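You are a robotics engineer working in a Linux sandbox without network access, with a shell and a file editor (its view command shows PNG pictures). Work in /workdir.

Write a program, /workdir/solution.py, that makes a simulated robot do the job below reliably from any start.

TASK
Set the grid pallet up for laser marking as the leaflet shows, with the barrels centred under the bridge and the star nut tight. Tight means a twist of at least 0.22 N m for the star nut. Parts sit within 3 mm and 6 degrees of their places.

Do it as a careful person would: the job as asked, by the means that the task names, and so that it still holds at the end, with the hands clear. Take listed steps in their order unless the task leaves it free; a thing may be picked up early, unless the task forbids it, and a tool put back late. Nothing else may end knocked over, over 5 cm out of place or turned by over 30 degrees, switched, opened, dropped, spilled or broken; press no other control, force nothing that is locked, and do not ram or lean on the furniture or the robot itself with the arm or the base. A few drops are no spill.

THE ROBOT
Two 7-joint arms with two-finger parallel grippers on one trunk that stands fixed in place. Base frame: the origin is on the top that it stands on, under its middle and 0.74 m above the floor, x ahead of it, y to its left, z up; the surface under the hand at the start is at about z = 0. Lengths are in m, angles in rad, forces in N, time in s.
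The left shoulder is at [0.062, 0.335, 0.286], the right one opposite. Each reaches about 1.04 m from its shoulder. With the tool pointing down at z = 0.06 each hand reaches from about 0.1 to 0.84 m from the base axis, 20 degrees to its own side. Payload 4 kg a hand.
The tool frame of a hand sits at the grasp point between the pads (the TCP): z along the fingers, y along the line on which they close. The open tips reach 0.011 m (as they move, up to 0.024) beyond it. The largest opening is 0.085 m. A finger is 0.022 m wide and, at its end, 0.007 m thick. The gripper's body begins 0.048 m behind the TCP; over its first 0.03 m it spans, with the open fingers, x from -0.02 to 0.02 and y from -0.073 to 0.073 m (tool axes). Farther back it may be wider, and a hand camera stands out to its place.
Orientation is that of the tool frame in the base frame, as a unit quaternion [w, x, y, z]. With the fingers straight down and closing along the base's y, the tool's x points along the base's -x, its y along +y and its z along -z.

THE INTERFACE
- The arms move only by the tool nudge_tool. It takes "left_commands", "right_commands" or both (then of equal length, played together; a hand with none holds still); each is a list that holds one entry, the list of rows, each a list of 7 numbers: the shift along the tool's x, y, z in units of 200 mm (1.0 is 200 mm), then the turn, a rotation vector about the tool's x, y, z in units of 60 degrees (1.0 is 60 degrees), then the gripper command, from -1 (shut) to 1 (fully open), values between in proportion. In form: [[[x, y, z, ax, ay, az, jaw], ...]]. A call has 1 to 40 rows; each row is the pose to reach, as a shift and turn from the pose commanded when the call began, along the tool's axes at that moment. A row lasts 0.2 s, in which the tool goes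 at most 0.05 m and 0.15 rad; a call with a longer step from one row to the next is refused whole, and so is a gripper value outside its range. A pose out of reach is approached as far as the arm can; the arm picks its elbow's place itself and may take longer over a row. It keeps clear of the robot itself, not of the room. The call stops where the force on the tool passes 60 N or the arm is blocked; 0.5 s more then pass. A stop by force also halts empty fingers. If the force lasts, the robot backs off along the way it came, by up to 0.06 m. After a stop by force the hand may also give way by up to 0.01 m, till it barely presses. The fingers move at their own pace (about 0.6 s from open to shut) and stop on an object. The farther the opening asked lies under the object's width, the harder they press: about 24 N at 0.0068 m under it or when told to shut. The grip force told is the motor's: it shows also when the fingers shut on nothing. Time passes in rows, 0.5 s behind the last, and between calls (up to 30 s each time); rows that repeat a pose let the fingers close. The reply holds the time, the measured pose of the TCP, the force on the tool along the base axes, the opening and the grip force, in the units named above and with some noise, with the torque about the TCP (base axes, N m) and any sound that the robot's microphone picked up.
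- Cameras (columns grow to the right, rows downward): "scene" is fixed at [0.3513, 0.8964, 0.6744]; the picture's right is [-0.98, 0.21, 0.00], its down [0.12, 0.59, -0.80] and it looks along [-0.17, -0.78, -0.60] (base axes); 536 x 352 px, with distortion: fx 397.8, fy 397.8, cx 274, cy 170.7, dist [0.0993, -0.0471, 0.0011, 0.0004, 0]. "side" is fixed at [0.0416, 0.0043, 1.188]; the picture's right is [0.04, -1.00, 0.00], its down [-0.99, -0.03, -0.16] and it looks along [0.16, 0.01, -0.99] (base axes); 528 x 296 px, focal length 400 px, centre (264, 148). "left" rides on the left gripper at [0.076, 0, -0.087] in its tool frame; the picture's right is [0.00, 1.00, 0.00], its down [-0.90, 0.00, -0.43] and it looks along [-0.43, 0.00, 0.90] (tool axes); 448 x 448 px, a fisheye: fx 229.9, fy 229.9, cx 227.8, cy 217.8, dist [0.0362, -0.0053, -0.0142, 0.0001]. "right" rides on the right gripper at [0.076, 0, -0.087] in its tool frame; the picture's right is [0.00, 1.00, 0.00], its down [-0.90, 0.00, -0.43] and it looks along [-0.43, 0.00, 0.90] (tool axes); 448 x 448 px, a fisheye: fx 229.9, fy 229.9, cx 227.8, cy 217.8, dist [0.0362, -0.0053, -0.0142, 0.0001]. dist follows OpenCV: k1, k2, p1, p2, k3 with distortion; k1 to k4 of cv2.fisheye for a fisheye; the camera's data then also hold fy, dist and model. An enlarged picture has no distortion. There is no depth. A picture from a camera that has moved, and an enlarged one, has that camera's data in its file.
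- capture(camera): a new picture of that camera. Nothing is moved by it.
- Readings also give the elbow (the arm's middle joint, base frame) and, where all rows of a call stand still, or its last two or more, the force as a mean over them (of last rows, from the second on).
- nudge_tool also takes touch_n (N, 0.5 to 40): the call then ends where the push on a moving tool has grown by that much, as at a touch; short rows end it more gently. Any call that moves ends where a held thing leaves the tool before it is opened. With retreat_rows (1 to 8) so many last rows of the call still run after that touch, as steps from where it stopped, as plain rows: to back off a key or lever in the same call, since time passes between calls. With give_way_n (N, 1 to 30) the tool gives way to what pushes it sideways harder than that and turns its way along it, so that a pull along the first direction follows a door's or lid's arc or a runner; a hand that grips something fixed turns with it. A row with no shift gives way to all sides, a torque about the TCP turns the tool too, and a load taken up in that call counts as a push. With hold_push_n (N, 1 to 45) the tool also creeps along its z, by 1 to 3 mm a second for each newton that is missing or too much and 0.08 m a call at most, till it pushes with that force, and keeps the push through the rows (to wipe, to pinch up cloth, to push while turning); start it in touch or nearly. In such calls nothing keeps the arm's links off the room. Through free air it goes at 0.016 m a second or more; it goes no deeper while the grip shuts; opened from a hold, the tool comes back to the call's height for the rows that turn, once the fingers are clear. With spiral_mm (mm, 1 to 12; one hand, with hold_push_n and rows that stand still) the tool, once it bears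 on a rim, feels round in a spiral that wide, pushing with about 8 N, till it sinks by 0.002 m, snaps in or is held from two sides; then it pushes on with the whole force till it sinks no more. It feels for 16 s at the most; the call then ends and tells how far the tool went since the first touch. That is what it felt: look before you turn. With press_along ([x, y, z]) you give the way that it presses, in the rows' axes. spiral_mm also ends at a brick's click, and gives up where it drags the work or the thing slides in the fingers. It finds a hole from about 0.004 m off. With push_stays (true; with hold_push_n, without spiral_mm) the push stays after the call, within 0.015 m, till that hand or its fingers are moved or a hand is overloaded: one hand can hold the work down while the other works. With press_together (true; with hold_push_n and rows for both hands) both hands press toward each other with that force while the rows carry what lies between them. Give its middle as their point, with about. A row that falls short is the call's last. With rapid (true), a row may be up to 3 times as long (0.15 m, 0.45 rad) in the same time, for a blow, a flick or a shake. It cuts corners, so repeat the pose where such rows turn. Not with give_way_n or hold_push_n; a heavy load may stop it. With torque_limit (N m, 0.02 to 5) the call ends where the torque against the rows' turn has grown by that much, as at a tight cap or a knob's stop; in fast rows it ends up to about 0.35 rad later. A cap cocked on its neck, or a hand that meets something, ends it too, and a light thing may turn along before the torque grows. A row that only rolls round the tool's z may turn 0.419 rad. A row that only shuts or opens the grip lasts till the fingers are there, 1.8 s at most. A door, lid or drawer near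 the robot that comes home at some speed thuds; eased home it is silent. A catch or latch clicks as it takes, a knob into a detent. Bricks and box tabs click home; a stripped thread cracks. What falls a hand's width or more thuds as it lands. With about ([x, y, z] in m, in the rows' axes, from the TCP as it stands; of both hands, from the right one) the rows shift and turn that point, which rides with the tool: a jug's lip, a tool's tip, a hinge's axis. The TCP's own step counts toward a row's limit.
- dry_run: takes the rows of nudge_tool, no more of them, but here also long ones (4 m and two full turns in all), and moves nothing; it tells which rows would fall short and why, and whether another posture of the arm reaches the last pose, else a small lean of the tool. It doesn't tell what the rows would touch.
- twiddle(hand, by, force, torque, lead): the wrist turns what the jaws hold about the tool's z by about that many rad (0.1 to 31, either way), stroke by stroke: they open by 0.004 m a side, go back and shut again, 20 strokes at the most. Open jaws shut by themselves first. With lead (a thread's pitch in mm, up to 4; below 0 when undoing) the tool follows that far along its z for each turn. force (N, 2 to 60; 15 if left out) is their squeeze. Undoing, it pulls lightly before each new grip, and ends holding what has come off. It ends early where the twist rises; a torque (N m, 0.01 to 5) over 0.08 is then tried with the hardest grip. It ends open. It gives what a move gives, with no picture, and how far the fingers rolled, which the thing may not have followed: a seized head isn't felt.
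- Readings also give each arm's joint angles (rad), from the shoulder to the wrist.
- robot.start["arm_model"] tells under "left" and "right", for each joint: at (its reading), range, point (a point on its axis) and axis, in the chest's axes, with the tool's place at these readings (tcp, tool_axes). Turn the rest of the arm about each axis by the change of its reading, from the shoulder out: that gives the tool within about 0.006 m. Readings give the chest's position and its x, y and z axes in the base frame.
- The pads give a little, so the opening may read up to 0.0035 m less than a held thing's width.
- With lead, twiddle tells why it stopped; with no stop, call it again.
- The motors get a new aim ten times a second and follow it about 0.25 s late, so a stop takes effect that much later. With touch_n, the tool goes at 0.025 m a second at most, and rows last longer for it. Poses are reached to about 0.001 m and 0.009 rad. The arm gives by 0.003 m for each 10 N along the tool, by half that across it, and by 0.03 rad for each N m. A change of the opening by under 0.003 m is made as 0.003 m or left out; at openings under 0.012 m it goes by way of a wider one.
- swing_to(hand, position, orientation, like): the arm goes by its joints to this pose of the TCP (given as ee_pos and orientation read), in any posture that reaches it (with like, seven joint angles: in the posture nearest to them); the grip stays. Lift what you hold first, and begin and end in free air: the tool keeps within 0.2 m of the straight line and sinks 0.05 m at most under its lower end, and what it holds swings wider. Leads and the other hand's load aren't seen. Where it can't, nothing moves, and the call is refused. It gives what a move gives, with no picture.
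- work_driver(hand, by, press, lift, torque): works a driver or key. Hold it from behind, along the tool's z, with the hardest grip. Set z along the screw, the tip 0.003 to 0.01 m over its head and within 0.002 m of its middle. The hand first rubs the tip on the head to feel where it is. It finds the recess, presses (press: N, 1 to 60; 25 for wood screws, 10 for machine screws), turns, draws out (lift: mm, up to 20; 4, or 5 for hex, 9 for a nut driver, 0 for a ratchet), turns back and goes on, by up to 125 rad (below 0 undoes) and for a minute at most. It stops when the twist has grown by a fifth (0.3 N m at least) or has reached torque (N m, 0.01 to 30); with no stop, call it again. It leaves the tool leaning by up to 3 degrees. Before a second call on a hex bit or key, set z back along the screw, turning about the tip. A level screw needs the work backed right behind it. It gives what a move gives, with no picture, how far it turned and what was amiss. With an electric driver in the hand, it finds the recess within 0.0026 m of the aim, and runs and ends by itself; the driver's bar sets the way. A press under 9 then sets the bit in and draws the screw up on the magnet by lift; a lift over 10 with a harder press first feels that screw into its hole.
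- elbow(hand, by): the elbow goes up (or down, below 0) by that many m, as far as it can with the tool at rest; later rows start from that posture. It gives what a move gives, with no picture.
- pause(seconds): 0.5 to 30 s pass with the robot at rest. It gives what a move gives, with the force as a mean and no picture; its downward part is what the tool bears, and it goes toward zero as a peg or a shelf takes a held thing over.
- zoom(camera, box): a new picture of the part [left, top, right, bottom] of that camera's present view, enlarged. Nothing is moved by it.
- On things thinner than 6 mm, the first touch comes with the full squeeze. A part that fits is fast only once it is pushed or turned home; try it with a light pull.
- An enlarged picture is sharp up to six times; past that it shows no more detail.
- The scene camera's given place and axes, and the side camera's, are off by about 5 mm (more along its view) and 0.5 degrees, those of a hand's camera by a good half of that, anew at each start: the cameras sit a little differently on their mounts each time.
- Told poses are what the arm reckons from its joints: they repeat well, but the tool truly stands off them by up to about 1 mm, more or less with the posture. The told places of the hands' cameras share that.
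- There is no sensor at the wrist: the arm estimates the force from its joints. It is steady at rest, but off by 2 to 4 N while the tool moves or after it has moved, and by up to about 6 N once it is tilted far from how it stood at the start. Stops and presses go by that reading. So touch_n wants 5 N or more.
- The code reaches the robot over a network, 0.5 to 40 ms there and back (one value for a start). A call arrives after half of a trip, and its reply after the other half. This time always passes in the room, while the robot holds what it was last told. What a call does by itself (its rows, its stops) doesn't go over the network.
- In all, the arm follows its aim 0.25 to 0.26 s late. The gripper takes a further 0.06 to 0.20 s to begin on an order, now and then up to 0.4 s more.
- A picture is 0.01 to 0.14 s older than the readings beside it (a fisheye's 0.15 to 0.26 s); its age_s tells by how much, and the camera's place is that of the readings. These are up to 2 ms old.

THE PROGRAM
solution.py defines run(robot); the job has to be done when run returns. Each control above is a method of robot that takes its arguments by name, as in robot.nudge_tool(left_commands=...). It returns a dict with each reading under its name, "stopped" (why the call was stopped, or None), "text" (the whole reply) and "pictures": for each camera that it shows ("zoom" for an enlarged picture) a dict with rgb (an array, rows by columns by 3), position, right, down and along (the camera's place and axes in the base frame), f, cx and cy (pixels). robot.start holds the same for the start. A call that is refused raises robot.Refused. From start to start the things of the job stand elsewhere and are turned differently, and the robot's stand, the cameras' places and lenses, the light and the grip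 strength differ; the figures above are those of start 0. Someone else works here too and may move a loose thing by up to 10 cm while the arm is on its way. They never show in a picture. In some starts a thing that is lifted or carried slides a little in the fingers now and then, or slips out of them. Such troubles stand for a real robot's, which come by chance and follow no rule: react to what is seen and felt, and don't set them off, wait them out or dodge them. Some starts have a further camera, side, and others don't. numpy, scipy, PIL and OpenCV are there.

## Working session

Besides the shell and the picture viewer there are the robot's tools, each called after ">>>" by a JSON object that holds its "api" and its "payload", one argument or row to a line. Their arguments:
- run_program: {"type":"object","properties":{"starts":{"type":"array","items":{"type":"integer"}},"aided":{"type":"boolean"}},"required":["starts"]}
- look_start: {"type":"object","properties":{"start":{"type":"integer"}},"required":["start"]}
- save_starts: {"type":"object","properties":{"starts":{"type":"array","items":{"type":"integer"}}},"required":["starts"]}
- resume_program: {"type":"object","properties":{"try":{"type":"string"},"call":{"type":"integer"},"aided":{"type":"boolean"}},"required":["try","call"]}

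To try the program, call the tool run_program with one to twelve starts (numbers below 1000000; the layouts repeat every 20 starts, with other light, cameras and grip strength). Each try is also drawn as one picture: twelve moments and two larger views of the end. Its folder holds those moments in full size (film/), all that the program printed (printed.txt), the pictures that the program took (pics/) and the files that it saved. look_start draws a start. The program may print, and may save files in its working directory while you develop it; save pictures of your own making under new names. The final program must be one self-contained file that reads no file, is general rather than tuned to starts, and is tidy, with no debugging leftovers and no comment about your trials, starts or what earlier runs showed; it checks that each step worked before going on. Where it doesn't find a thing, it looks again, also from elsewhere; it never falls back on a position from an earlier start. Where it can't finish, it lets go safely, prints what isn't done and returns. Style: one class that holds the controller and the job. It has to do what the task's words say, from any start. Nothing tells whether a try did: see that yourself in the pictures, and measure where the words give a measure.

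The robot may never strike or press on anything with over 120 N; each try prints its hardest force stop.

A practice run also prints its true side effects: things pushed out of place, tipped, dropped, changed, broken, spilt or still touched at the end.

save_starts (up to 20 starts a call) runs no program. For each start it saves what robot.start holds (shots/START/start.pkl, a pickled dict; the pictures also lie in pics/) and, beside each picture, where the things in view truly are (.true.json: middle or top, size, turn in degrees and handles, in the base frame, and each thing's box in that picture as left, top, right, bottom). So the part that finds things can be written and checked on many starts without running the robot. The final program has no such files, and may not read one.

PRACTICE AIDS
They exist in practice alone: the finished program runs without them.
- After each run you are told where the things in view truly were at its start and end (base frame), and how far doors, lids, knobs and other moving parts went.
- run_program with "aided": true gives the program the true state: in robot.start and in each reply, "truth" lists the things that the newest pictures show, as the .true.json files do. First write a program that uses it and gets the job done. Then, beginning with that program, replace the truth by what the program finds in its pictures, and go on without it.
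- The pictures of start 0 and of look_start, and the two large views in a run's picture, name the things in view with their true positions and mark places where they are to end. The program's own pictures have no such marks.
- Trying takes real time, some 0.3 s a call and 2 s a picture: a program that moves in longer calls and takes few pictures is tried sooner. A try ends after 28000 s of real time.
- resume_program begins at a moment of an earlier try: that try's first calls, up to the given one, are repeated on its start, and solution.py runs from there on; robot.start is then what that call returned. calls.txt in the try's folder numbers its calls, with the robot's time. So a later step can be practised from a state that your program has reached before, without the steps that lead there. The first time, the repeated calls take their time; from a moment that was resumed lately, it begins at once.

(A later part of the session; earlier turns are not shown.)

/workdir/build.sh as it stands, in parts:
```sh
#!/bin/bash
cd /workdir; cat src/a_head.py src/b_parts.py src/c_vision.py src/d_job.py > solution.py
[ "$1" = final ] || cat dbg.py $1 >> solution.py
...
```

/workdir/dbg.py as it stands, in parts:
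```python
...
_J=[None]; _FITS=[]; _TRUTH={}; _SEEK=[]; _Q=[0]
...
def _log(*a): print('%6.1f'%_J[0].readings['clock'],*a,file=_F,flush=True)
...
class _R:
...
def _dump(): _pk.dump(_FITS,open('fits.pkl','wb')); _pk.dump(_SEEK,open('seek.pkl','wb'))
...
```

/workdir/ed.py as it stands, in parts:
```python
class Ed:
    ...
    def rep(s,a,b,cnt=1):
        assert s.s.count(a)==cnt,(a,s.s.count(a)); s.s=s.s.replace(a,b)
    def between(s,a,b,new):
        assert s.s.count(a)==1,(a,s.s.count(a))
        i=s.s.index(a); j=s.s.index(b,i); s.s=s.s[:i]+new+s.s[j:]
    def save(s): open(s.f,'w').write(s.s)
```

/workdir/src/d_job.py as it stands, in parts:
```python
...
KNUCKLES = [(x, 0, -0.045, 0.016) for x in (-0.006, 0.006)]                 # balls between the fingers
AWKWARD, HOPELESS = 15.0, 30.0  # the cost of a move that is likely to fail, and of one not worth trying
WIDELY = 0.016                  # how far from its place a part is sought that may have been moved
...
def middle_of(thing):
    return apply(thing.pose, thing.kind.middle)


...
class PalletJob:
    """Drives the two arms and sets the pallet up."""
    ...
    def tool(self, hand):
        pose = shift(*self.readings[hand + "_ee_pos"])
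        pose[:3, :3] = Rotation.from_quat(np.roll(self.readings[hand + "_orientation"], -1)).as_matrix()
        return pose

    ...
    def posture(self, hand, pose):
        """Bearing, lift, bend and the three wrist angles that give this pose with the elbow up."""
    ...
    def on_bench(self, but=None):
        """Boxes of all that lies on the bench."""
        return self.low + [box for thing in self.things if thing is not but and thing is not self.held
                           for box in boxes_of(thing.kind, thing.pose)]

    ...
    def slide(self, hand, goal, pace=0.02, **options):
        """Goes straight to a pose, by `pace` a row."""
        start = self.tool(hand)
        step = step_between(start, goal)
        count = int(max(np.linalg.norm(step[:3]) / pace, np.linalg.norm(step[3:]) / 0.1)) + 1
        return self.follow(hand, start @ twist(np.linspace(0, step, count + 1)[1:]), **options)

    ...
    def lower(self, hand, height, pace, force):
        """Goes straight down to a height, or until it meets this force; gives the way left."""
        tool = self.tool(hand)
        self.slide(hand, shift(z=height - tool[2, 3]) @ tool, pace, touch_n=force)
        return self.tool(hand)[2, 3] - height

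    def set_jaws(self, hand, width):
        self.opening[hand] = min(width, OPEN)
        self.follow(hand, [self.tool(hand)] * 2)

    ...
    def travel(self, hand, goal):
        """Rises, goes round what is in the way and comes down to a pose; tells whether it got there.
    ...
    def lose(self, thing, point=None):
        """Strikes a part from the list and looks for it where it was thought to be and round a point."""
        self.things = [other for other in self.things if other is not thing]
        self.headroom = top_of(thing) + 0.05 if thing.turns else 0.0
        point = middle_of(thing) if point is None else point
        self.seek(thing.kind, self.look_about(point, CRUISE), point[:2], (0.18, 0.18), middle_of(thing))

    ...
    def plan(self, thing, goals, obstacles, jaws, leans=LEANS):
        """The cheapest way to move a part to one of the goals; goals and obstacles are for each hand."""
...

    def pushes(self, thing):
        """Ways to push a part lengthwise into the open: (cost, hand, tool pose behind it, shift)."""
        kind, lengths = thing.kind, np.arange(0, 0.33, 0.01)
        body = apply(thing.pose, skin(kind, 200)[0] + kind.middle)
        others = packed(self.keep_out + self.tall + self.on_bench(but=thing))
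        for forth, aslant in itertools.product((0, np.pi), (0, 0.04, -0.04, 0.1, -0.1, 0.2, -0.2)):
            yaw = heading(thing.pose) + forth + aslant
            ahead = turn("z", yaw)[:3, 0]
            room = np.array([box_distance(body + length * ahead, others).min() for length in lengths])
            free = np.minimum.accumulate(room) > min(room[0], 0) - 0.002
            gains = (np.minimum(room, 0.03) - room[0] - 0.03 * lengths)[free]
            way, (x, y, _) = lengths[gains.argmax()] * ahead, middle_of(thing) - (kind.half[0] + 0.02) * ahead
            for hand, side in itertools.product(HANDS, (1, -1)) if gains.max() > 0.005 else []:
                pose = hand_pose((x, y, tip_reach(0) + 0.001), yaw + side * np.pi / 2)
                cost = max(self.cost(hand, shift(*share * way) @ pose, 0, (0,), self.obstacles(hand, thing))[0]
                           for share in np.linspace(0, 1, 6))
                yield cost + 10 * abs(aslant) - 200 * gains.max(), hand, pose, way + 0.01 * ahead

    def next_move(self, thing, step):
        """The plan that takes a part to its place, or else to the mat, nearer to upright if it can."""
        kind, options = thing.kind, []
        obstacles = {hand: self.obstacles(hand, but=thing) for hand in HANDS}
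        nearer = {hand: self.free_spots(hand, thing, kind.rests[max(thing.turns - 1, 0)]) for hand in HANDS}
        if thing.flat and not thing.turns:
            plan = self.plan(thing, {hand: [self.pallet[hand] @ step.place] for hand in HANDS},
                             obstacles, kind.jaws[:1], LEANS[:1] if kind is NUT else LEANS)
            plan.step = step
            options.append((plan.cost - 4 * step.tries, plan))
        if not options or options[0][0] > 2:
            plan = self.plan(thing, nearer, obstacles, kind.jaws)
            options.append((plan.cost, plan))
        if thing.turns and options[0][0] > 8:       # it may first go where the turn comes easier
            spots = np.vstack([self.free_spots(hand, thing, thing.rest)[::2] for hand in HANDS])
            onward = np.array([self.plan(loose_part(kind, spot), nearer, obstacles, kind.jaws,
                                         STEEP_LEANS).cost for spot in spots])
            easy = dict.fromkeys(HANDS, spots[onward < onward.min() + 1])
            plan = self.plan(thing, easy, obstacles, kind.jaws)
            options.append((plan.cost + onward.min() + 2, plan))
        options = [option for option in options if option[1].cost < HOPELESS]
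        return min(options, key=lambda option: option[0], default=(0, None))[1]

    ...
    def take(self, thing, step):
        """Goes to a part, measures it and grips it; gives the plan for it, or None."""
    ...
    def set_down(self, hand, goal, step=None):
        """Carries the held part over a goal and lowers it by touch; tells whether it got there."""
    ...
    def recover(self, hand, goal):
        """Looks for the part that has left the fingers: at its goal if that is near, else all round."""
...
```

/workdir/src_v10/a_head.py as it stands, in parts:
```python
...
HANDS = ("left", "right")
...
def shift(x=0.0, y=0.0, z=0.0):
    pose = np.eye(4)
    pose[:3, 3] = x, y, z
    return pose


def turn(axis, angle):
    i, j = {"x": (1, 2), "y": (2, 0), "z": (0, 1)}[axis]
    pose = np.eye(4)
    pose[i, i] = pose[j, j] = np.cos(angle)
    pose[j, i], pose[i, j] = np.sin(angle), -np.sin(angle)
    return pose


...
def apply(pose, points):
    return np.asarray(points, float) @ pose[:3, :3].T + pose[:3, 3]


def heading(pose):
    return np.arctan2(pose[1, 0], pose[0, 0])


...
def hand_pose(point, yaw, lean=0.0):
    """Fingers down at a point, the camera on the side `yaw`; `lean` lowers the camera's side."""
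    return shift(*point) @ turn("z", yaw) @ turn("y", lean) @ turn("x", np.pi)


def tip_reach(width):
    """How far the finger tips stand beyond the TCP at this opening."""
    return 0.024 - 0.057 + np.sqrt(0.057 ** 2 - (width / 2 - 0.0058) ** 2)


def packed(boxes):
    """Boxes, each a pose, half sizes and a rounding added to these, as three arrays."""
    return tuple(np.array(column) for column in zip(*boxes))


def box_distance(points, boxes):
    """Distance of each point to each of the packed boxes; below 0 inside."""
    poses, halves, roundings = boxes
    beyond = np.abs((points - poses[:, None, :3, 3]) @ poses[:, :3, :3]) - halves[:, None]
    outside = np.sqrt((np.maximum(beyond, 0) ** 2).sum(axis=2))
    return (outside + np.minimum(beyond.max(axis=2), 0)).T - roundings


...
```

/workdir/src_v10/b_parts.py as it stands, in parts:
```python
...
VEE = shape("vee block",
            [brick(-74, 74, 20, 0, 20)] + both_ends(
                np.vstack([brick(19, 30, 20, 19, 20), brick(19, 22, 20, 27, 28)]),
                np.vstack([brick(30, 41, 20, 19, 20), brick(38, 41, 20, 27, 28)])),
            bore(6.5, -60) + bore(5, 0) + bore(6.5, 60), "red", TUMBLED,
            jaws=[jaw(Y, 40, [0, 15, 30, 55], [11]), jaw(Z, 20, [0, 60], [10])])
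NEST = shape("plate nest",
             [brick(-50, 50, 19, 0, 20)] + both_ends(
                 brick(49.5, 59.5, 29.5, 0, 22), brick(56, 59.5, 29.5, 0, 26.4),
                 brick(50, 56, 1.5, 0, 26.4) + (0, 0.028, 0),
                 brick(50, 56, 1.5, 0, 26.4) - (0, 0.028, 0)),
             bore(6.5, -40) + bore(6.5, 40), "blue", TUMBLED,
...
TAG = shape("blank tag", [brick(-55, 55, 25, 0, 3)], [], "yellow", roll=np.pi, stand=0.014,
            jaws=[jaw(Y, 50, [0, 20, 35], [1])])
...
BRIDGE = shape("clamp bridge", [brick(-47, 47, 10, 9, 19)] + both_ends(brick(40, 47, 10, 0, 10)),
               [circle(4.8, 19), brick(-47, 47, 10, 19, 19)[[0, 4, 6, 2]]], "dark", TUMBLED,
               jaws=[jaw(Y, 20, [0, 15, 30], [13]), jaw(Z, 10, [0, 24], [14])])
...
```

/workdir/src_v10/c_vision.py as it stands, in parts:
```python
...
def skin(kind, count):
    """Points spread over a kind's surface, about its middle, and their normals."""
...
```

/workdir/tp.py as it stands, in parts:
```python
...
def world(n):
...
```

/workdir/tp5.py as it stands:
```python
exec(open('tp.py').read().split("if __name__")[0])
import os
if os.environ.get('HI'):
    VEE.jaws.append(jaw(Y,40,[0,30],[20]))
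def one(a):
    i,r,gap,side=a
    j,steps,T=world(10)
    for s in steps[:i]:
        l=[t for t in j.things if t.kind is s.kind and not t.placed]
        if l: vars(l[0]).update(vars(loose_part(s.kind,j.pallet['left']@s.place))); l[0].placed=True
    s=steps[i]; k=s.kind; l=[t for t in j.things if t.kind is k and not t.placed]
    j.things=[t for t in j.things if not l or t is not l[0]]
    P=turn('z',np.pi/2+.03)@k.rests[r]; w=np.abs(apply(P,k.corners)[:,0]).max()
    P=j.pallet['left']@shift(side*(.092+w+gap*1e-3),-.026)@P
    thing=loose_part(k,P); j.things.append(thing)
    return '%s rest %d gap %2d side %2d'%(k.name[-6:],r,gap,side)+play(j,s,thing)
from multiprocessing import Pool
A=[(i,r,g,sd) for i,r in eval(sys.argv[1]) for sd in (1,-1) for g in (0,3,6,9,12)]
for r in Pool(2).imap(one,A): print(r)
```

```bash
cd /workdir; python3 - <<'E'
from ed import Ed
e=Ed('src/d_job.py')
e.rep('''            way, (x, y, _) = lengths[gains.argmax()] * ahead, middle_of(thing) - (kind.half[0] + 0.02) * ahead
            for hand, side in itertools.product(HANDS, (1, -1)) if gains.max() > 0.005 else []:
                pose = hand_pose((x, y, tip_reach(0) + 0.001), yaw + side * np.pi / 2)
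                cost = max(self.cost(hand, shift(*share * way) @ pose, 0, (0,), self.obstacles(hand, thing))[0]
                           for share in np.linspace(0, 1, 6))
                yield cost + 10 * abs(aslant) - 200 * gains.max(), hand, pose, way + 0.01 * ahead
''','''            way = (lengths[gains.argmax()] + 0.01) * ahead
            x, y, _ = middle_of(thing) - (kind.half[0] + 0.02) * ahead
            for hand, side in itertools.product(HANDS, (1, -1)) if gains.max() > 0.005 else []:
                pose = hand_pose((x, y, tip_reach(0) + 0.001), yaw + side * np.pi / 2)
                obstacles = self.obstacles(hand, but=thing)
                cost = max(self.cost(hand, shift(*share * way) @ pose, 0, (0,), obstacles)[0]
                           for share in np.linspace(0, 1, 6))
                yield cost + 10 * abs(aslant) - 200 * gains.max(), hand, pose, way
''')
e.save()
E
cat > x_hem.py <<'E'

def run(robot):
    j=PalletJob(_R(robot)); _J[0]=j
    rng=np.random.default_rng(int(robot.start['pictures']['left']['rgb'].sum()))
    done=set(); w0=PalletJob.work_on; n0=PalletJob.next_move
    def work_on(s,step):
        k=step.kind
        if k in (VEE,NEST,TAG,BRIDGE) and id(step) not in done and [t for t in s.things if t.kind is k]:
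            done.add(id(step)); thing=[t for t in s.things if t.kind is k][0]
            for side in rng.permutation([1,-1]):
                y=rng.uniform(-.06,.06)
                goal=s.pallet['left']@shift(side*(.092+k.half[1]+.018),y)@turn('z',np.pi/2)@k.rests[0]
                if box_distance(apply(goal,skin(k,100)[0]+k.middle),packed(s.keep_out+s.tall+s.on_bench(thing))).min()<.008: continue
                def nm(s,t,st): 
                    p=s.plan(t,{h:[goal] for h in HANDS},{h:s.obstacles(h,but=t) for h in HANDS},k.jaws[:1]); return p if p.cost<15 else None
                if nm(s,thing,step) is None: continue
                PalletJob.next_move=nm; plan=s.take(thing,step); PalletJob.next_move=n0
                if plan is None: break
                h=plan.hand
                if not s.set_down(h,plan.goal):
                    s.recover(h,plan.goal); break
                # slide it against the pallet while it is still held, opening at the last moment
                s.set_jaws(h,thing.width+.002); T=s.tool(h); s.held=None
                s.slide(h,shift(z=.04)@T); s.opening[h]=0.0
                P=hand_pose((*apply(goal,k.middle)[:2]+np.array([side*(k.half[1]+.018),0]),tip_reach(0)+.001),np.pi/2*(1 if abs(s.posture(h,hand_pose(T[:3,3],np.pi/2))[5])<abs(s.posture(h,hand_pose(T[:3,3],-np.pi/2))[5]) else -1))
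                if s.cost(h,P,0,(0,),s.obstacles(h,thing))[0]<8:
                    s.travel(h,shift(z=.04)@P); s.lower(h,P[2,3],.003,8); s.slide(h,shift(-side*.045)@s.tool(h),.003,touch_n=10)
                    s.slide(h,shift(side*.005,0,.05)@s.tool(h)); thing.pose=shift(-side*.017)@thing.pose
                _log('INJECT',k.name,'side',side); s.lose(thing); break
            return
        return w0(s,step)
    PalletJob.work_on=work_on
    try: j.run()
    except Exception:
        import traceback; traceback.print_exc(file=_sys.stdout)
    _dump()
E
awk 'length>110{print FILENAME": "$0}' src/*.py; ./build.sh x_hem.py
```

```text
1675 solution.py
```

>>> {"api": "run_program", "payload": {
  "starts": [176,177,178,179],
  "aided": true
}}

```text
start 176: the program ran to its end; ended at 1526 s after 672 calls; force stops 0; side effects: none; picture: runs/043_start176/film.png
truly, at the start (base frame, m): locating pin middle [0.271, 0.218, 0.015], turned -58.0 degrees; locating pin middle [0.192, 0.342, 0.015], turned 131.0 degrees; locating pin middle [0.243, 0.054, 0.015], turned -96.0 degrees; locating pin middle [0.155, 0.119, 0.015], turned 41.0 degrees; sensor barrel middle [0.29, -0.297, 0.018], turned -90.0 degrees; sensor barrel middle [0.29, -0.349, 0.018], turned -90.0 degrees; plate nest middle [0.406, 0.352, 0.013], turned -141.0 degrees; vee block middle [0.574, 0.342, 0.014], turned -70.0 degrees; blank tag middle [0.285, -0.204, 0.016], turned -89.0 degrees; clamp bridge middle [0.418, -0.29, 0.01], turned -148.0 degrees; star nut middle [0.409, -0.104, 0.013], turned -12.0 degrees; leaflet middle [0.614, 0.02, 0.133], turned -90.0 degrees
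truly, at the end (base frame, m): locating pin middle [0.39, -0.05, 0.023], turned -70.0 degrees; locating pin middle [0.39, 0.07, 0.023], turned 145.0 degrees; sensor barrel middle [0.39, 0.041, 0.052], turned -90.0 degrees; sensor barrel middle [0.39, -0.019, 0.052], turned -90.0 degrees; plate nest middle [0.31, 0.07, 0.033], turned 90.0 degrees; vee block middle [0.39, 0.011, 0.034], turned 90.0 degrees; blank tag middle [0.31, 0.07, 0.044], turned 90.0 degrees; clamp bridge middle [0.39, 0.01, 0.061], turned 90.0 degrees; star nut middle [0.39, 0.01, 0.083], turned -75.0 degrees

start 177: the program ran to its end; ended at 2670 s after 1019 calls; force stops 0; side effects: none; picture: runs/043_start177/film.png
truly, at the start (base frame, m): locating pin middle [0.511, 0.288, 0.015], turned -87.0 degrees; locating pin middle [0.202, 0.245, 0.015], turned 68.0 degrees; locating pin middle [0.352, 0.428, 0.015], turned 173.0 degrees; locating pin middle [0.481, 0.339, 0.015], turned 169.0 degrees; sensor barrel middle [0.29, -0.347, 0.018], turned -90.0 degrees; sensor barrel middle [0.29, -0.399, 0.018], turned -90.0 degrees; plate nest middle [0.37, 0.246, 0.013], turned -94.0 degrees; vee block middle [0.157, 0.131, 0.014], turned 12.0 degrees; blank tag middle [0.29, -0.253, 0.016], turned -90.0 degrees; clamp bridge middle [0.22, -0.095, 0.01], turned -71.0 degrees; star nut middle [0.511, -0.308, 0.013], turned -33.0 degrees; leaflet middle [0.587, -0.014, 0.133], turned -92.0 degrees
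truly, at the end (base frame, m): locating pin middle [0.39, 0.02, 0.023], turned 113.0 degrees; sensor barrel middle [0.39, -0.009, 0.053], turned -90.0 degrees; sensor barrel middle [0.391, -0.069, 0.053], turned -90.0 degrees; plate nest middle [0.311, 0.019, 0.033], turned -90.0 degrees; vee block middle [0.39, -0.039, 0.034], turned 90.0 degrees; blank tag middle [0.31, 0.019, 0.044], turned -90.0 degrees; clamp bridge middle [0.268, -0.004, 0.01], turned -90.0 degrees; star nut middle [0.511, -0.308, 0.013], turned -33.0 degrees
Not done: the clamp bridge could not be put in its place. Still to be set up: clamp bridge, star nut.

start 178: the program ran to its end; ended at 3062 s after 1165 calls; force stops 0; side effects: none; picture: runs/043_start178/film.png
truly, at the start (base frame, m): locating pin middle [0.215, 0.116, 0.015], turned 6.0 degrees; locating pin middle [0.256, 0.403, 0.015], turned 97.0 degrees; locating pin middle [0.323, 0.382, 0.015], turned 64.0 degrees; locating pin middle [0.475, -0.037, 0.015], turned -123.0 degrees; sensor barrel middle [0.29, -0.347, 0.018], turned -90.0 degrees; sensor barrel middle [0.29, -0.399, 0.018], turned -90.0 degrees; plate nest middle [0.345, 0.248, 0.013], turned 116.0 degrees; vee block middle [0.475, 0.298, 0.014], turned 74.0 degrees; blank tag middle [0.29, -0.253, 0.016], turned -90.0 degrees; clamp bridge middle [0.24, -0.025, 0.01], turned -111.0 degrees; star nut middle [0.205, -0.156, 0.013], turned 83.0 degrees; leaflet middle [0.622, -0.013, 0.133], turned -90.0 degrees
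truly, at the end (base frame, m): locating pin middle [0.39, -0.1, 0.023], turned -146.0 degrees; locating pin middle [0.39, 0.02, 0.023], turned 8.0 degrees; sensor barrel middle [0.391, -0.011, 0.053], turned -89.0 degrees; sensor barrel middle [0.391, -0.071, 0.053], turned -89.0 degrees; plate nest middle [0.31, 0.021, 0.033], turned -91.0 degrees; vee block middle [0.39, -0.041, 0.034], turned -89.0 degrees; blank tag middle [0.309, 0.021, 0.044], turned -91.0 degrees; clamp bridge middle [0.268, -0.046, 0.01], turned -90.0 degrees; star nut middle [0.205, -0.156, 0.013], turned 83.0 degrees
Not done: the clamp bridge could not be put in its place. Still to be set up: clamp bridge, star nut.

start 179: the program ran to its end; ended at 3013 s after 1171 calls; force stops 0; side effects: none; picture: runs/043_start179/film.png
truly, at the start (base frame, m): locating pin middle [0.345, 0.147, 0.015], turned 77.0 degrees; locating pin middle [0.166, 0.042, 0.015], turned -143.0 degrees; locating pin middle [0.315, 0.299, 0.015], turned -94.0 degrees; locating pin middle [0.127, 0.176, 0.015], turned 60.0 degrees; sensor barrel middle [0.29, -0.397, 0.018], turned -90.0 degrees; sensor barrel middle [0.29, -0.449, 0.018], turned -90.0 degrees; plate nest middle [0.173, -0.087, 0.013], turned 158.0 degrees; vee block middle [0.486, 0.317, 0.014], turned -1.0 degrees; blank tag middle [0.29, -0.303, 0.016], turned -90.0 degrees; clamp bridge middle [0.427, -0.252, 0.01], turned -34.0 degrees; star nut middle [0.205, -0.308, 0.013], turned 27.0 degrees; leaflet middle [0.611, -0.145, 0.133], turned -92.0 degrees
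truly, at the end (base frame, m): locating pin middle [0.39, -0.15, 0.023], turned 87.0 degrees; locating pin middle [0.31, 0.01, 0.023], turned -133.0 degrees; locating pin middle [0.39, -0.03, 0.023], turned 7.0 degrees; locating pin middle [0.31, -0.07, 0.023], turned 70.0 degrees; sensor barrel middle [0.391, -0.061, 0.053], turned -90.0 degrees; sensor barrel middle [0.39, -0.121, 0.053], turned -90.0 degrees; plate nest middle [0.311, -0.031, 0.033], turned 90.0 degrees; vee block middle [0.39, -0.091, 0.034], turned -90.0 degrees; blank tag middle [0.311, -0.031, 0.044], turned -90.0 degrees; clamp bridge middle [0.268, -0.093, 0.01], turned 90.0 degrees; star nut middle [0.205, -0.308, 0.013], turned 27.0 degrees
Not done: the clamp bridge could not be put in its place. Still to be set up: clamp bridge, star nut.
```

```bash
cd /workdir; python3 sm.py 043 | sed 's/ loc\.[0-9]*//g' | cut -c1-900; for n in 176 177 178 179; do grep -E "DRAG|'touch_n': 15" runs/043_start$n/log.txt | cut -c1-200 | head -14; echo; done; awk '/INJECT clamp/{f=1} f' runs/043_start177/log.txt | grep -v " Q \|settle\|fit#" | cut -c1-180 | head -40
```

```text
043_start176 put 11 elb 0.26 t 1525.8 INJECT:blo@282 LOST:blo@282 STOP@344 TRAVEL:False@346 SLIP:blo@346 LOST:blo@347 DRAG:blo@406 LOST:blo@406 INJECT:nes@539 LOST:nes@539 LOST:nes@601 LOST:nes@671 LOST:nes@738 LOST:nes@799 INJECT:tag@987 LOST:tag@987 INJECT:bri@1190 LOST:bri@1190 
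043_start177 put 9 elb 0.27 t 2670.0 INJECT:tag@384 LOST:tag@384 INJECT:bri@600 LOST:bri@600 NOPLAN:bri@639 DRAG:bri@639 LOST:bri@639 NOPLAN:bri@689 DRAG:bri@689 LOST:bri@689 NOPLAN:bri@741 DRAG:bri@741 LOST:bri@741 NOPLAN:bri@793 DRAG:bri@793 LOST:bri@793 NOPLAN:bri@930 DRAG:bri@930 LOST:bri@930 NOPLAN:bri@1827 LOST:bri@1827 NOPLAN:bri@1920 DRAG:bri@1920 LOST:bri@1920 DET@2160 LOST:bri@2188 NOPLAN:bri@2384 DRAG:bri@2384 LOST:bri@2384 NOPLAN:bri@2485 DRAG:bri@2485 LOST:bri@2485 Not done: the clamp bridge could not be put in its place. Still to be set up: clamp bridge, star nut.
043_start178 put 9 elb 0.37 t 3061.7 STOP@163 TRAVEL:False@164 SLIP:pin@164 LOST:pin@165 STOP@223 TRAVEL:False@230 SLIP:pin@230 LOST:pin@255 DET@372 SPIRAL@633 INJECT:bri@785 LOST:bri@785 DRAG:bri@822 DRAG:bri@859 DRAG:bri@868 LOST:bri@878 DRAG:bri@915 DRAG:bri@952 DRAG:bri@961 LOST:bri@973 DRAG:bri@1088 DRAG:bri@1126 LOST:bri@1137 DRAG:bri@1321 DRAG:bri@1361 LOST:bri@1371 DET@1732 LOST:bri@1775 DET@1885 LOST:bri@1910 DET@2014 LOST:bri@2040 DRAG:bri@2503 DRAG:bri@2530 LOST:bri@2539 DRAG:bri@2597 DRAG:bri@2626 LOST:bri@2635 DET@2818 LOST:bri@2853 Not done: the clamp bridge could not be put in its place. Still to be set up: clamp bridge, star nut.
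043_start179 put 9 elb 0.36 t 3013.3 INJECT:nes@337 LOST:nes@337 LOST:nes@412 INJECT:tag@542 LOST:tag@542 INJECT:bri@762 LOST:bri@762 DRAG:bri@802 DRAG:bri@840 LOST:bri@852 DRAG:bri@892 DRAG:bri@931 LOST:bri@941 DRAG:bri@978 DRAG:bri@1010 LOST:bri@1020 DRAG:bri@1098 DRAG:bri@1140 LOST:bri@1150 DET@1266 DRAG:bri@1266 DET@1303 DRAG:bri@1303 STOP@1316 LOST:bri@1320 DET@1744 LOST:bri@1772 DET@2085 LOST:bri@2123 DET@2271 LOST:bri@2289 DET@2460 LOST:bri@2488 DET@2666 LOST:bri@2694 DET@2734 LOST:bri@2763 Not done: the clamp bridge could not be put in its place. Still to be set up: clamp bridge, star nut.
 400.6    nudge {'touch_n': 15} ->  [253.2  76.   25.2] F [0.8, -1.6, 0.1] w 0.0 
 406.9 DRAG vee block True to [245.4 169.7  14. ] cpu 0.4

 639.3 DRAG clamp bridge False to [267.4  -4.6   9.5] cpu 0.4
 689.4 DRAG clamp bridge False to [267.5  -4.4   9.5] cpu 0.4
 741.1 DRAG clamp bridge False to [267.4  -4.5   9.5] cpu 0.4
 793.9 DRAG clamp bridge False to [267.5  -4.5   9.5] cpu 0.4
 930.6 DRAG clamp bridge False to [267.5  -4.5   9.5] cpu 0.5
1920.8 DRAG clamp bridge False to [267.6  -4.2   9.5] cpu 0.4
2384.7 DRAG clamp bridge False to [268.4  -4.3   9.5] cpu 0.4
2485.1 DRAG clamp bridge False to [267.3  -4.4   9.5] cpu 0.4

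 822.4 DRAG clamp bridge False to [268.6 -45.3   9.5] cpu 0.4
 859.8 DRAG clamp bridge False to [266.9 -44.5   9.7] cpu 0.4
 868.4 DRAG clamp bridge False to [266.7 -44.5   9.7] cpu 0.4
 915.2 DRAG clamp bridge False to [268.7 -45.5   9.5] cpu 0.4
 952.9 DRAG clamp bridge False to [267.  -44.1   9.6] cpu 0.4
 961.6 DRAG clamp bridge False to [266.5 -44.2   9.6] cpu 0.5
1088.5 DRAG clamp bridge False to [268.7 -45.3   9.5] cpu 0.4
1126.3 DRAG clamp bridge False to [266.9 -44.6   9.7] cpu 0.4
1321.4 DRAG clamp bridge False to [268.7 -45.6   9.5] cpu 0.4
1361.3 DRAG clamp bridge False to [267.1 -44.4   9.7] cpu 0.4
2503.2 DRAG clamp bridge False to [268.7 -45.3   9.5] cpu 0.4
2530.4 DRAG clamp bridge False to [268.3 -45.7   9.5] cpu 0.5
2597.2 DRAG clamp bridge False to [268.6 -51.5   9.5] cpu 0.4
2626.7 DRAG clamp bridge False to [266.8 -44.3   9.7] cpu 0.5

 802.0 DRAG clamp bridge False to [268.2 -92.7   9.5] cpu 0.4
 840.6 DRAG clamp bridge False to [267.7 -92.6   9.5] cpu 0.4
 892.2 DRAG clamp bridge False to [268.3 -92.8   9.5] cpu 0.5
 931.4 DRAG clamp bridge False to [267.8 -92.5   9.5] cpu 0.4
 978.1 DRAG clamp bridge False to [268.3 -92.7   9.5] cpu 0.5
1010.0 DRAG clamp bridge False to [268.1 -92.9   9.5] cpu 0.4
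1098.7 DRAG clamp bridge False to [268.1 -92.8   9.5] cpu 0.4
1140.3 DRAG clamp bridge False to [267.9 -92.3   9.5] cpu 0.4
1266.8 DRAG clamp bridge False to [271.7 -93.4  18.5] cpu 0.0
1303.6 DRAG clamp bridge False to [271.4 -91.6  18.5] cpu 0.0

 600.0 INJECT clamp bridge side -1
 600.0 LOST clamp bridge at [267.2  -3.1   9.5]
 625.2 SEEK#1 clamp bridge truth [([268, -4, 10], -90.0, 0)]
 639.3    locate#134 bridge at [267.2  -5.1   9.5] share 0.88 [267.5  -4.6  10.5] yaw 89.9 tilt 2.4| true [268.  -4.  10.] yaw -90.0 tilt 0
 639.3    sought br[267  -4   9] nu[ 510 -306   12]
 639.3   NOPLAN clamp bridge
 639.3 DRAG clamp bridge False to [267.4  -4.6   9.5] cpu 0.4
 639.3 LOST clamp bridge at [267.4  -4.6   9.5]
 675.0 SEEK#2 clamp bridge truth [([268, -4, 10], -90.0, 0)]
 689.4    locate#159 bridge at [267.4  -4.6   9.5] share 0.87 [267.6  -4.4  10.6] yaw 89.9 tilt 2.3| true [268.  -4.  10.] yaw -90.0 tilt 0
 689.4    sought br[267  -4   9] nu[ 510 -306   12]
 689.4   NOPLAN clamp bridge
 689.4 DRAG clamp bridge False to [267.5  -4.4   9.5] cpu 0.4
 689.4 LOST clamp bridge at [267.5  -4.4   9.5]
 727.0 SEEK#3 clamp bridge truth [([268, -4, 10], -90.0, 0)]
 741.1    locate#184 bridge at [267.5  -4.4   9.5] share 0.88 [267.5  -4.5  10.5] yaw 89.9 tilt 2.3| true [268.  -4.  10.] yaw -90.0 tilt 0
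 741.1    sought br[267  -4   9] nu[ 510 -306   12]
 741.1   NOPLAN clamp bridge
 741.1 DRAG clamp bridge False to [267.4  -4.5   9.5] cpu 0.4
 741.1 LOST clamp bridge at [267.4  -4.5   9.5]
 779.6 SEEK#4 clamp bridge truth [([268, -4, 10], -90.0, 0)]
 793.9    locate#209 bridge at [267.4  -4.5   9.5] share 0.88 [267.5  -4.5  10.6] yaw 89.9 tilt 2.3| true [268.  -4.  10.] yaw -90.0 tilt 0
 793.9    sought br[267  -4   9] nu[ 510 -306   12]
 793.9   NOPLAN clamp bridge
 793.9 DRAG clamp bridge False to [267.5  -4.5   9.5] cpu 0.4
 793.9 LOST clamp bridge at [267.5  -4.5   9.5]
 832.6 SEEK#5 clamp bridge truth [([268, -4, 10], -90.0, 0)]
 858.2    locate#234 bridge at [345.5  17.5  30. ] share 0.17 [369.2  16.7 129.4] yaw -151.8 tilt 97.5| true [268.  -4.  10.] yaw -90.0 tilt 0
 899.4    locate#259 bridge at [343.5 -18.5  29.5] share 0.08 [366.6 -41.  138.5] yaw 99.1 tilt 118.0| true [268.  -4.  10.] yaw -90.0 tilt 0
 930.6    locate#284 bridge at [267.5  -4.5   9.5] share 0.80 [267.5  -8.4  10.6] yaw 89.9 tilt 2.2| true [268.  -4.  10.] yaw -90.0 tilt 0
 930.6    sought br[267  -4   9] nu[ 510 -306   12]
 930.6   NOPLAN clamp bridge
 930.6 DRAG clamp bridge False to [267.5  -4.5   9.5] cpu 0.5
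 930.6 LOST clamp bridge at [267.5  -4.5   9.5]
 969.6 SEEK#6 clamp bridge truth [([268, -4, 10], -90.0, 0)]
 995.5    locate#309 bridge at [425.5  55.5  30. ] share 0.04 [441.3  72.5 141.3] yaw 109.4 tilt 83.9| true [268.  -4.  10.] yaw -90.0 tilt 0
1022.3    locate#314 bridge at [385.5 103.5  30. ] share 0.03 [385.6 127.3 144.4] yaw 146.3 tilt 78.9| true [268.  -4.  10.] yaw -90.0 tilt 0
1049.2    locate#319 bridge at [343.5 103.5  30. ] share 0.08 [365.  127.4 126.9] yaw 82.2 tilt 88.3| true [268.  -4.  10.] yaw -90.0 tilt 0
1075.5    locate#324 bridge at [379.5  65.5  30. ] share 0.19 [352.5  32.8 104.2] yaw 25.1 tilt 99.6| true [268.  -4.  10.] yaw -90.0 tilt 0
1102.0    locate#329 bridge at [425.5  17.5  30. ] share 0.07 [433.8  45.3 126.2] yaw 7.0 tilt 102.6| true [268.  -4.  10.] yaw -90.0 tilt 0
```

```bash
cd /workdir; awk '/INJECT plate/{f=1} /PUT plate/{f=0} f' runs/043_start176/log.txt | grep -v " Q \|settle" | awk '!/fit#/ || /share/ && prev ~ /plan|jaws/ {print} {prev=$0}' | cut -c1-190 | head -60
```

```text
 539.9 INJECT plate nest side -1
 539.9 LOST plate nest at [247.9  80.6  13.2]
 554.8 SEEK#3 plate nest truth [([249, 79, 13], 90.0, 0)]
 568.6    locate#112 e nest at [247.9  80.6  13.2] share 0.57 [248.9  79.3  14.3] yaw 90.0 tilt 0.3| true [249.  79.  13.] yaw 90.0 tilt 0
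 568.6    sought ne[248  79  13] ta[ 287 -204   15] nu[ 411 -102   12] ba[ 29
 568.6   plan plate nest FINAL cost 10.1 left lean 0.12>0.12 w 38 open 50 grip [ 2.   0.  34.6] q7 0.4 0.6 cpu 6.9
 592.7    fit#121 e nest  share 0.63 step [-0.4  0.4  0.1  0.2 -0.4 -2.7] [248.5  79.7  13.3] yaw -90.2 tilt 0.0| true [249.  79.  13.] yaw 90.0 tilt 0
 592.7   plan plate nest FINAL cost 8.9 left lean 0.12>0.12 w 38 open 50 grip [ 2.   0.  34.6] q7 0.4 0.6 cpu 2.9
 597.7    nudge {'touch_n': 8} -> row 9 (left hand): TOUCH [249.5  77.2  42. ] F [0.3, -0.1, 1.9] w 50.3 
 600.0    lower left 7.3
 601.0 LOST plate nest at [248.5  79.7  13.3]
 615.9 SEEK#4 plate nest truth [([249, 79, 13], 90.0, 0)]
 629.6    locate#123 e nest at [248.5  79.7  13.2] share 0.58 [248.7  79.5  14.3] yaw 90.0 tilt 0.4| true [249.  79.  13.] yaw 90.0 tilt 0
 629.6    sought ne[248  79  13] ta[ 287 -204   15] nu[ 411 -102   12] ba[ 29
 629.6   plan plate nest FINAL cost 9.9 right lean 0.12>0.12 w 38 open 50 grip [-2.   0.  34.6] q7 -0.3 -0.5 cpu 3.5
 662.0    fit#132 e nest  share 0.65 step [ 0.1 -0.5  0.1 -0.7 -0.2  1.6] [248.8  78.9  13.3] yaw -89.9 tilt 0.0| true [249.  79.  13.] yaw 90.0 tilt 0
 662.0   plan plate nest FINAL cost 9.5 right lean 0.12>0.12 w 38 open 50 grip [-2.   0.  34.6] q7 -0.4 -0.5 cpu 3.6
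 667.8    nudge {'touch_n': 8} -> row 9 (right hand): TOUCH [249.6  80.5  42. ] F [0.8, -0.3, 1.5] w 50.7 
 670.2    lower left 7.2
 671.3 LOST plate nest at [248.8  78.9  13.3]
 692.7   TRAVEL left True [-0.3 -0.4 -1.2 -4.3  1.3 -4.2] elbow z 0.63 off 0.22
 693.7 SEEK#5 plate nest truth [([249, 79, 13], 90.0, 0)]
 695.3   TRAVEL left True [ 0.3 -0.2  0.9  1.7  2.3 -2.2] elbow z 0.62 off 0.22
 707.4    locate#134 e nest at [248.8  78.9  13.2] share 0.58 [248.9  79.2  14.5] yaw 90.0 tilt 0.2| true [249.  79.  13.] yaw 90.0 tilt 0
 707.4    sought ne[248  79  13] ta[ 287 -204   15] nu[ 411 -102   12] ba[ 29
 707.4   plan plate nest FINAL cost 11.0 left lean 0.12>0.12 w 38 open 50 grip [-22.    0.   34.6] q7 0.4 0.6 cpu 3.4
 729.8    fit#143 e nest  share 0.65 step [-0.3  0.4  0.1  0.7 -0.5 -1.3] [248.6  79.7  13.3] yaw 89.9 tilt 0.0| true [249.  79.  13.] yaw 90.0 tilt 0
 729.8   plan plate nest FINAL cost 9.8 left lean 0.12>0.12 w 38 open 50 grip [-22.    0.   34.6] q7 0.4 0.6 cpu 3.3
 735.1    nudge {'touch_n': 8} -> row 9 (left hand): TOUCH [249.5  57.4  42. ] F [-0.6, 0.9, 1.8] w 49.9 
 737.5    lower left 7.3
 738.4 LOST plate nest at [248.6  79.7  13.3]
 742.0   TRAVEL left True [-0.1  0.7  0.4 -0.3  2.  -7.3] elbow z 0.63 off 0.22
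 753.3 SEEK#6 plate nest truth [([249, 79, 13], 90.0, 0)]
 766.1   TRAVEL left True [-0.  -0.5 -0.4 -0.   0.  -1.4] elbow z 0.62 off 0.22
 767.1    locate#145 e nest at [248.6  79.7  13.2] share 0.57 [248.8  79.3  14.2] yaw 90.0 tilt 0.5| true [249.  79.  13.] yaw 90.0 tilt 0
 767.1    sought ne[248  79  13] ta[ 287 -204   15] nu[ 411 -102   12] ba[ 29
 767.1   plan plate nest FINAL cost 10.8 left lean 0.12>0.12 w 38 open 50 grip [-18.    0.   34.6] q7 0.5 0.6 cpu 3.8
 789.6    fit#154 e nest  share 0.61 step [-0.1  0.7  0.1  0.2 -0.2 -2.1] [248.7  80.   13.3] yaw -90.1 tilt 0.0| true [249.  79.  13.] yaw 90.0 tilt 0
 789.6   plan plate nest FINAL cost 10.5 left lean 0.12>0.12 w 38 open 50 grip [-18.   -0.   34.6] q7 0.5 0.6 cpu 3.7
 796.1    nudge {'touch_n': 8} -> row 9 (left hand): TOUCH [248.9  98.   42. ] F [1.0, 0.7, 1.7] w 49.9 
 798.5    lower left 7.3
 799.4 LOST plate nest at [248.7  80.   13.3]
 802.9   TRAVEL left True [ 0.6  0.8  0.1 -0.3  2.   4.1] elbow z 0.63 off 0.21
 814.3 SEEK#7 plate nest truth [([249, 79, 13], 90.0, 0)]
 837.0   TRAVEL right True [-0.4  0.2 -0.   2.  -2.   1.1] elbow z 0.52 off 0.26
 838.0    locate#156 e nest at [218.7 124.   13.2] share 0.45 [248.1  79.5  16.3] yaw 90.2 tilt 172.9| true [249.  79.  13.] yaw 90.0 tilt 0
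 881.3    locate#165 e nest at [248.1  79.5  16.3] share 0.57 [248.9  79.4  14.5] yaw 90.0 tilt 0.3| true [249.  79.  13.] yaw 90.0 tilt 0
 881.3    sought ne[248  79  13] ta[ 287 -204   15] nu[ 411 -102   12] ba[ 29
 881.3   plan plate nest FINAL cost 11.2 right lean 0.12>0.12 w 38 open 50 grip [22.   0.  34.6] q7 -0.3 -0.5 cpu 3.8
 910.7    fit#170 e nest  share 0.67 step [ 0.5 -0.2  0.2 -0.9 -0.3  0.2] [249.4  79.1  13.4] yaw 90.0 tilt 0.1| true [249.  79.  13.] yaw 90.0 tilt 0
 910.7   plan plate nest FINAL cost 11.1 right lean 0.40>0.40 w 38 open 44 grip [ 6.4  0.  36. ] q7 -0.3 -0.4 cpu 3.8
 916.9    nudge {'touch_n': 8} ->  [248.9  85.9  37.6] F [-1.4, -1.6, 7.2] w 44.5 
 919.2    lower left 1.5
 920.5    jaws 0.0 -> 37.8 N 25.7
 921.5    fit#172 e nest  share 0.62 step [ 0.3  0.5  0.1 -0.   1.   1.9] [248.9  79.4  13.4] yaw 90.1 tilt 0.1| true [249.  80.  13.] yaw 90.0 tilt 0
 933.0    nudge {'touch_n': 6} -> row 15 (right hand): TOUCH [310.4  77.   58.3] F [2.0, -3.1, 3.3] w 37.8 
 936.6    lower left 8.2
 938.1    jaws 50.0 -> 50.3 N 0.0
 941.4    fit#177 e nest  share 0.73 step [ 0.2 -0.1  0.1 -0.8  0.3 -7.6] [310.5  69.9  33.3] yaw 89.6 tilt 0.0| true [310.  70.  33.] yaw 90.0 tilt 0
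```

```bash
cd /workdir; python3 - <<'E'
from ed import Ed
e=Ed('src/d_job.py')
e.between('    def pushes(self, thing):','    def next_move(self, thing, step):','''    def pushes(self, thing):
        """Ways to push a part lengthwise into the open: (cost, hand, tool pose behind it, shift)."""
        kind, lengths = thing.kind, np.arange(0, 0.33, 0.01)
        body = apply(thing.pose, skin(kind, 200)[0] + kind.middle)
        others = packed(self.keep_out + self.tall + self.on_bench(but=thing))
        obstacles = {hand: self.obstacles(hand, but=thing) for hand in HANDS}
        for forth, aslant in itertools.product((0, np.pi), (0, 0.04, -0.04, 0.1, -0.1, 0.2, -0.2)):
            yaw = heading(thing.pose) + forth + aslant
            ahead = turn("z", yaw)[:3, 0]
            room = np.array([box_distance(body + length * ahead, others).min() for length in lengths])
            free = np.minimum.accumulate(room) > min(room[0], 0) - 0.002
            gains = (np.minimum(room, 0.03) - room[0] - 0.03 * lengths)[free]
            if gains.max() < 0.005:
                continue
            way = (lengths[gains.argmax()] + 0.01) * ahead
            x, y, _ = middle_of(thing) - (kind.half[0] + 0.02) * ahead
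            for hand, side, aside in itertools.product(HANDS, (1, -1), (0, 0.007, -0.007)):
                pose = hand_pose((x, y, tip_reach(0) + 0.001), yaw + side * np.pi / 2) @ shift(aside)
                cost = max(self.cost(hand, shift(*share * way) @ pose, 0, (0,), obstacles[hand])[0]
                           for share in np.linspace(0, 1, 6))
                yield cost + 10 * abs(aslant) + 200 * (abs(aside) - gains.max()), hand, pose, way

''')
e.rep('AWKWARD, HOPELESS = 15.0, 30.0  # the cost of a move that is likely to fail, and of one not worth trying','AWKWARD, HOPELESS = 8.0, 30.0   # the cost of a move that may well fail, and of one not worth trying')
e.save()
E
cat > tp7.py <<'E'
exec(open('tp5.py').read().split("from multiprocessing")[0].replace("world(10)","world(17)").replace("    return '%s rest","""    P=sorted(j.pushes(thing),key=lambda p:p[0])[:1]; p=j.next_move(thing,s)
    return '%s rest %d gap %2d side %2d'%(k.name[-6:],r,gap,side)+' plan %s push %s'%(p and round(p.cost,1),[(round(float(p[0]),1),p[1],p[3]*1e3) for p in P])
    return '%s rest"""))
from multiprocessing import Pool
A=[(i,r,g,sd) for i,r in eval(sys.argv[1]) for sd in (-1,) for g in (0,4,10)]
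for r in Pool(2).imap(one,A): print(r)
E
OMP_NUM_THREADS=1 python3 tp7.py "[(4,0),(5,0),(6,0),(9,0),(9,2),(9,3)]"
```

```text
 block rest 0 gap  0 side -1 plan 21.0 push [(-2.7, 'right', array([ -8.1, 269.9,   0. ]))]
 block rest 0 gap  4 side -1 plan 15.0 push [(-2.1, 'right', array([-18.2, 259.4,   0. ]))]
 block rest 0 gap 10 side -1 plan 8.2 push [(-3.6, 'left', array([-22. , 168.6,   0. ]))]
e nest rest 0 gap  0 side -1 plan 8.6 push [(-3.8, 'right', array([-17.5, 249.4,   0. ]))]
e nest rest 0 gap  4 side -1 plan 3.5 push [(-3.9, 'left', array([-27.2, 208.2,   0. ]))]
e nest rest 0 gap 10 side -1 plan 1.8 push [(-3.9, 'left', array([-22.8,  97.4,   0. ]))]
nk tag rest 0 gap  0 side -1 plan None push [(-3.5, 'right', array([ -7.5, 249.9,   0. ]))]
nk tag rest 0 gap  4 side -1 plan None push [(-2.2, 'right', array([-17.5, 249.4,   0. ]))]
nk tag rest 0 gap 10 side -1 plan 22.8 push [(-2.6, 'left', array([-20.7, 158.6,   0. ]))]
bridge rest 0 gap  0 side -1 plan 24.8 push [(-1.0, 'right', array([ -7.5, 249.9,   0. ]))]
bridge rest 0 gap  4 side -1 plan 19.4 push [(-1.7, 'right', array([ -7.5, 249.9,   0. ]))]
bridge rest 0 gap 10 side -1 plan 7.5 push [(-1.6, 'right', array([ -7.2, 239.9,   0. ]))]
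bridge rest 2 gap  0 side -1 plan None push [(-0.7, 'right', array([ -7.5, 249.9,   0. ]))]
bridge rest 2 gap  4 side -1 plan 24.1 push [(-1.6, 'right', array([ -7.5, 249.9,   0. ]))]
bridge rest 2 gap 10 side -1 plan 21.5 push [(-1.4, 'right', array([ -7.2, 239.9,   0. ]))]
bridge rest 3 gap  0 side -1 plan None push [(-1.0, 'right', array([ -7.5, 249.9,   0. ]))]
bridge rest 3 gap  4 side -1 plan None push [(-1.7, 'right', array([ -7.5, 249.9,   0. ]))]
bridge rest 3 gap 10 side -1 plan 27.2 push [(-1.6, 'right', array([ -7.2, 239.9,   0. ]))]
```

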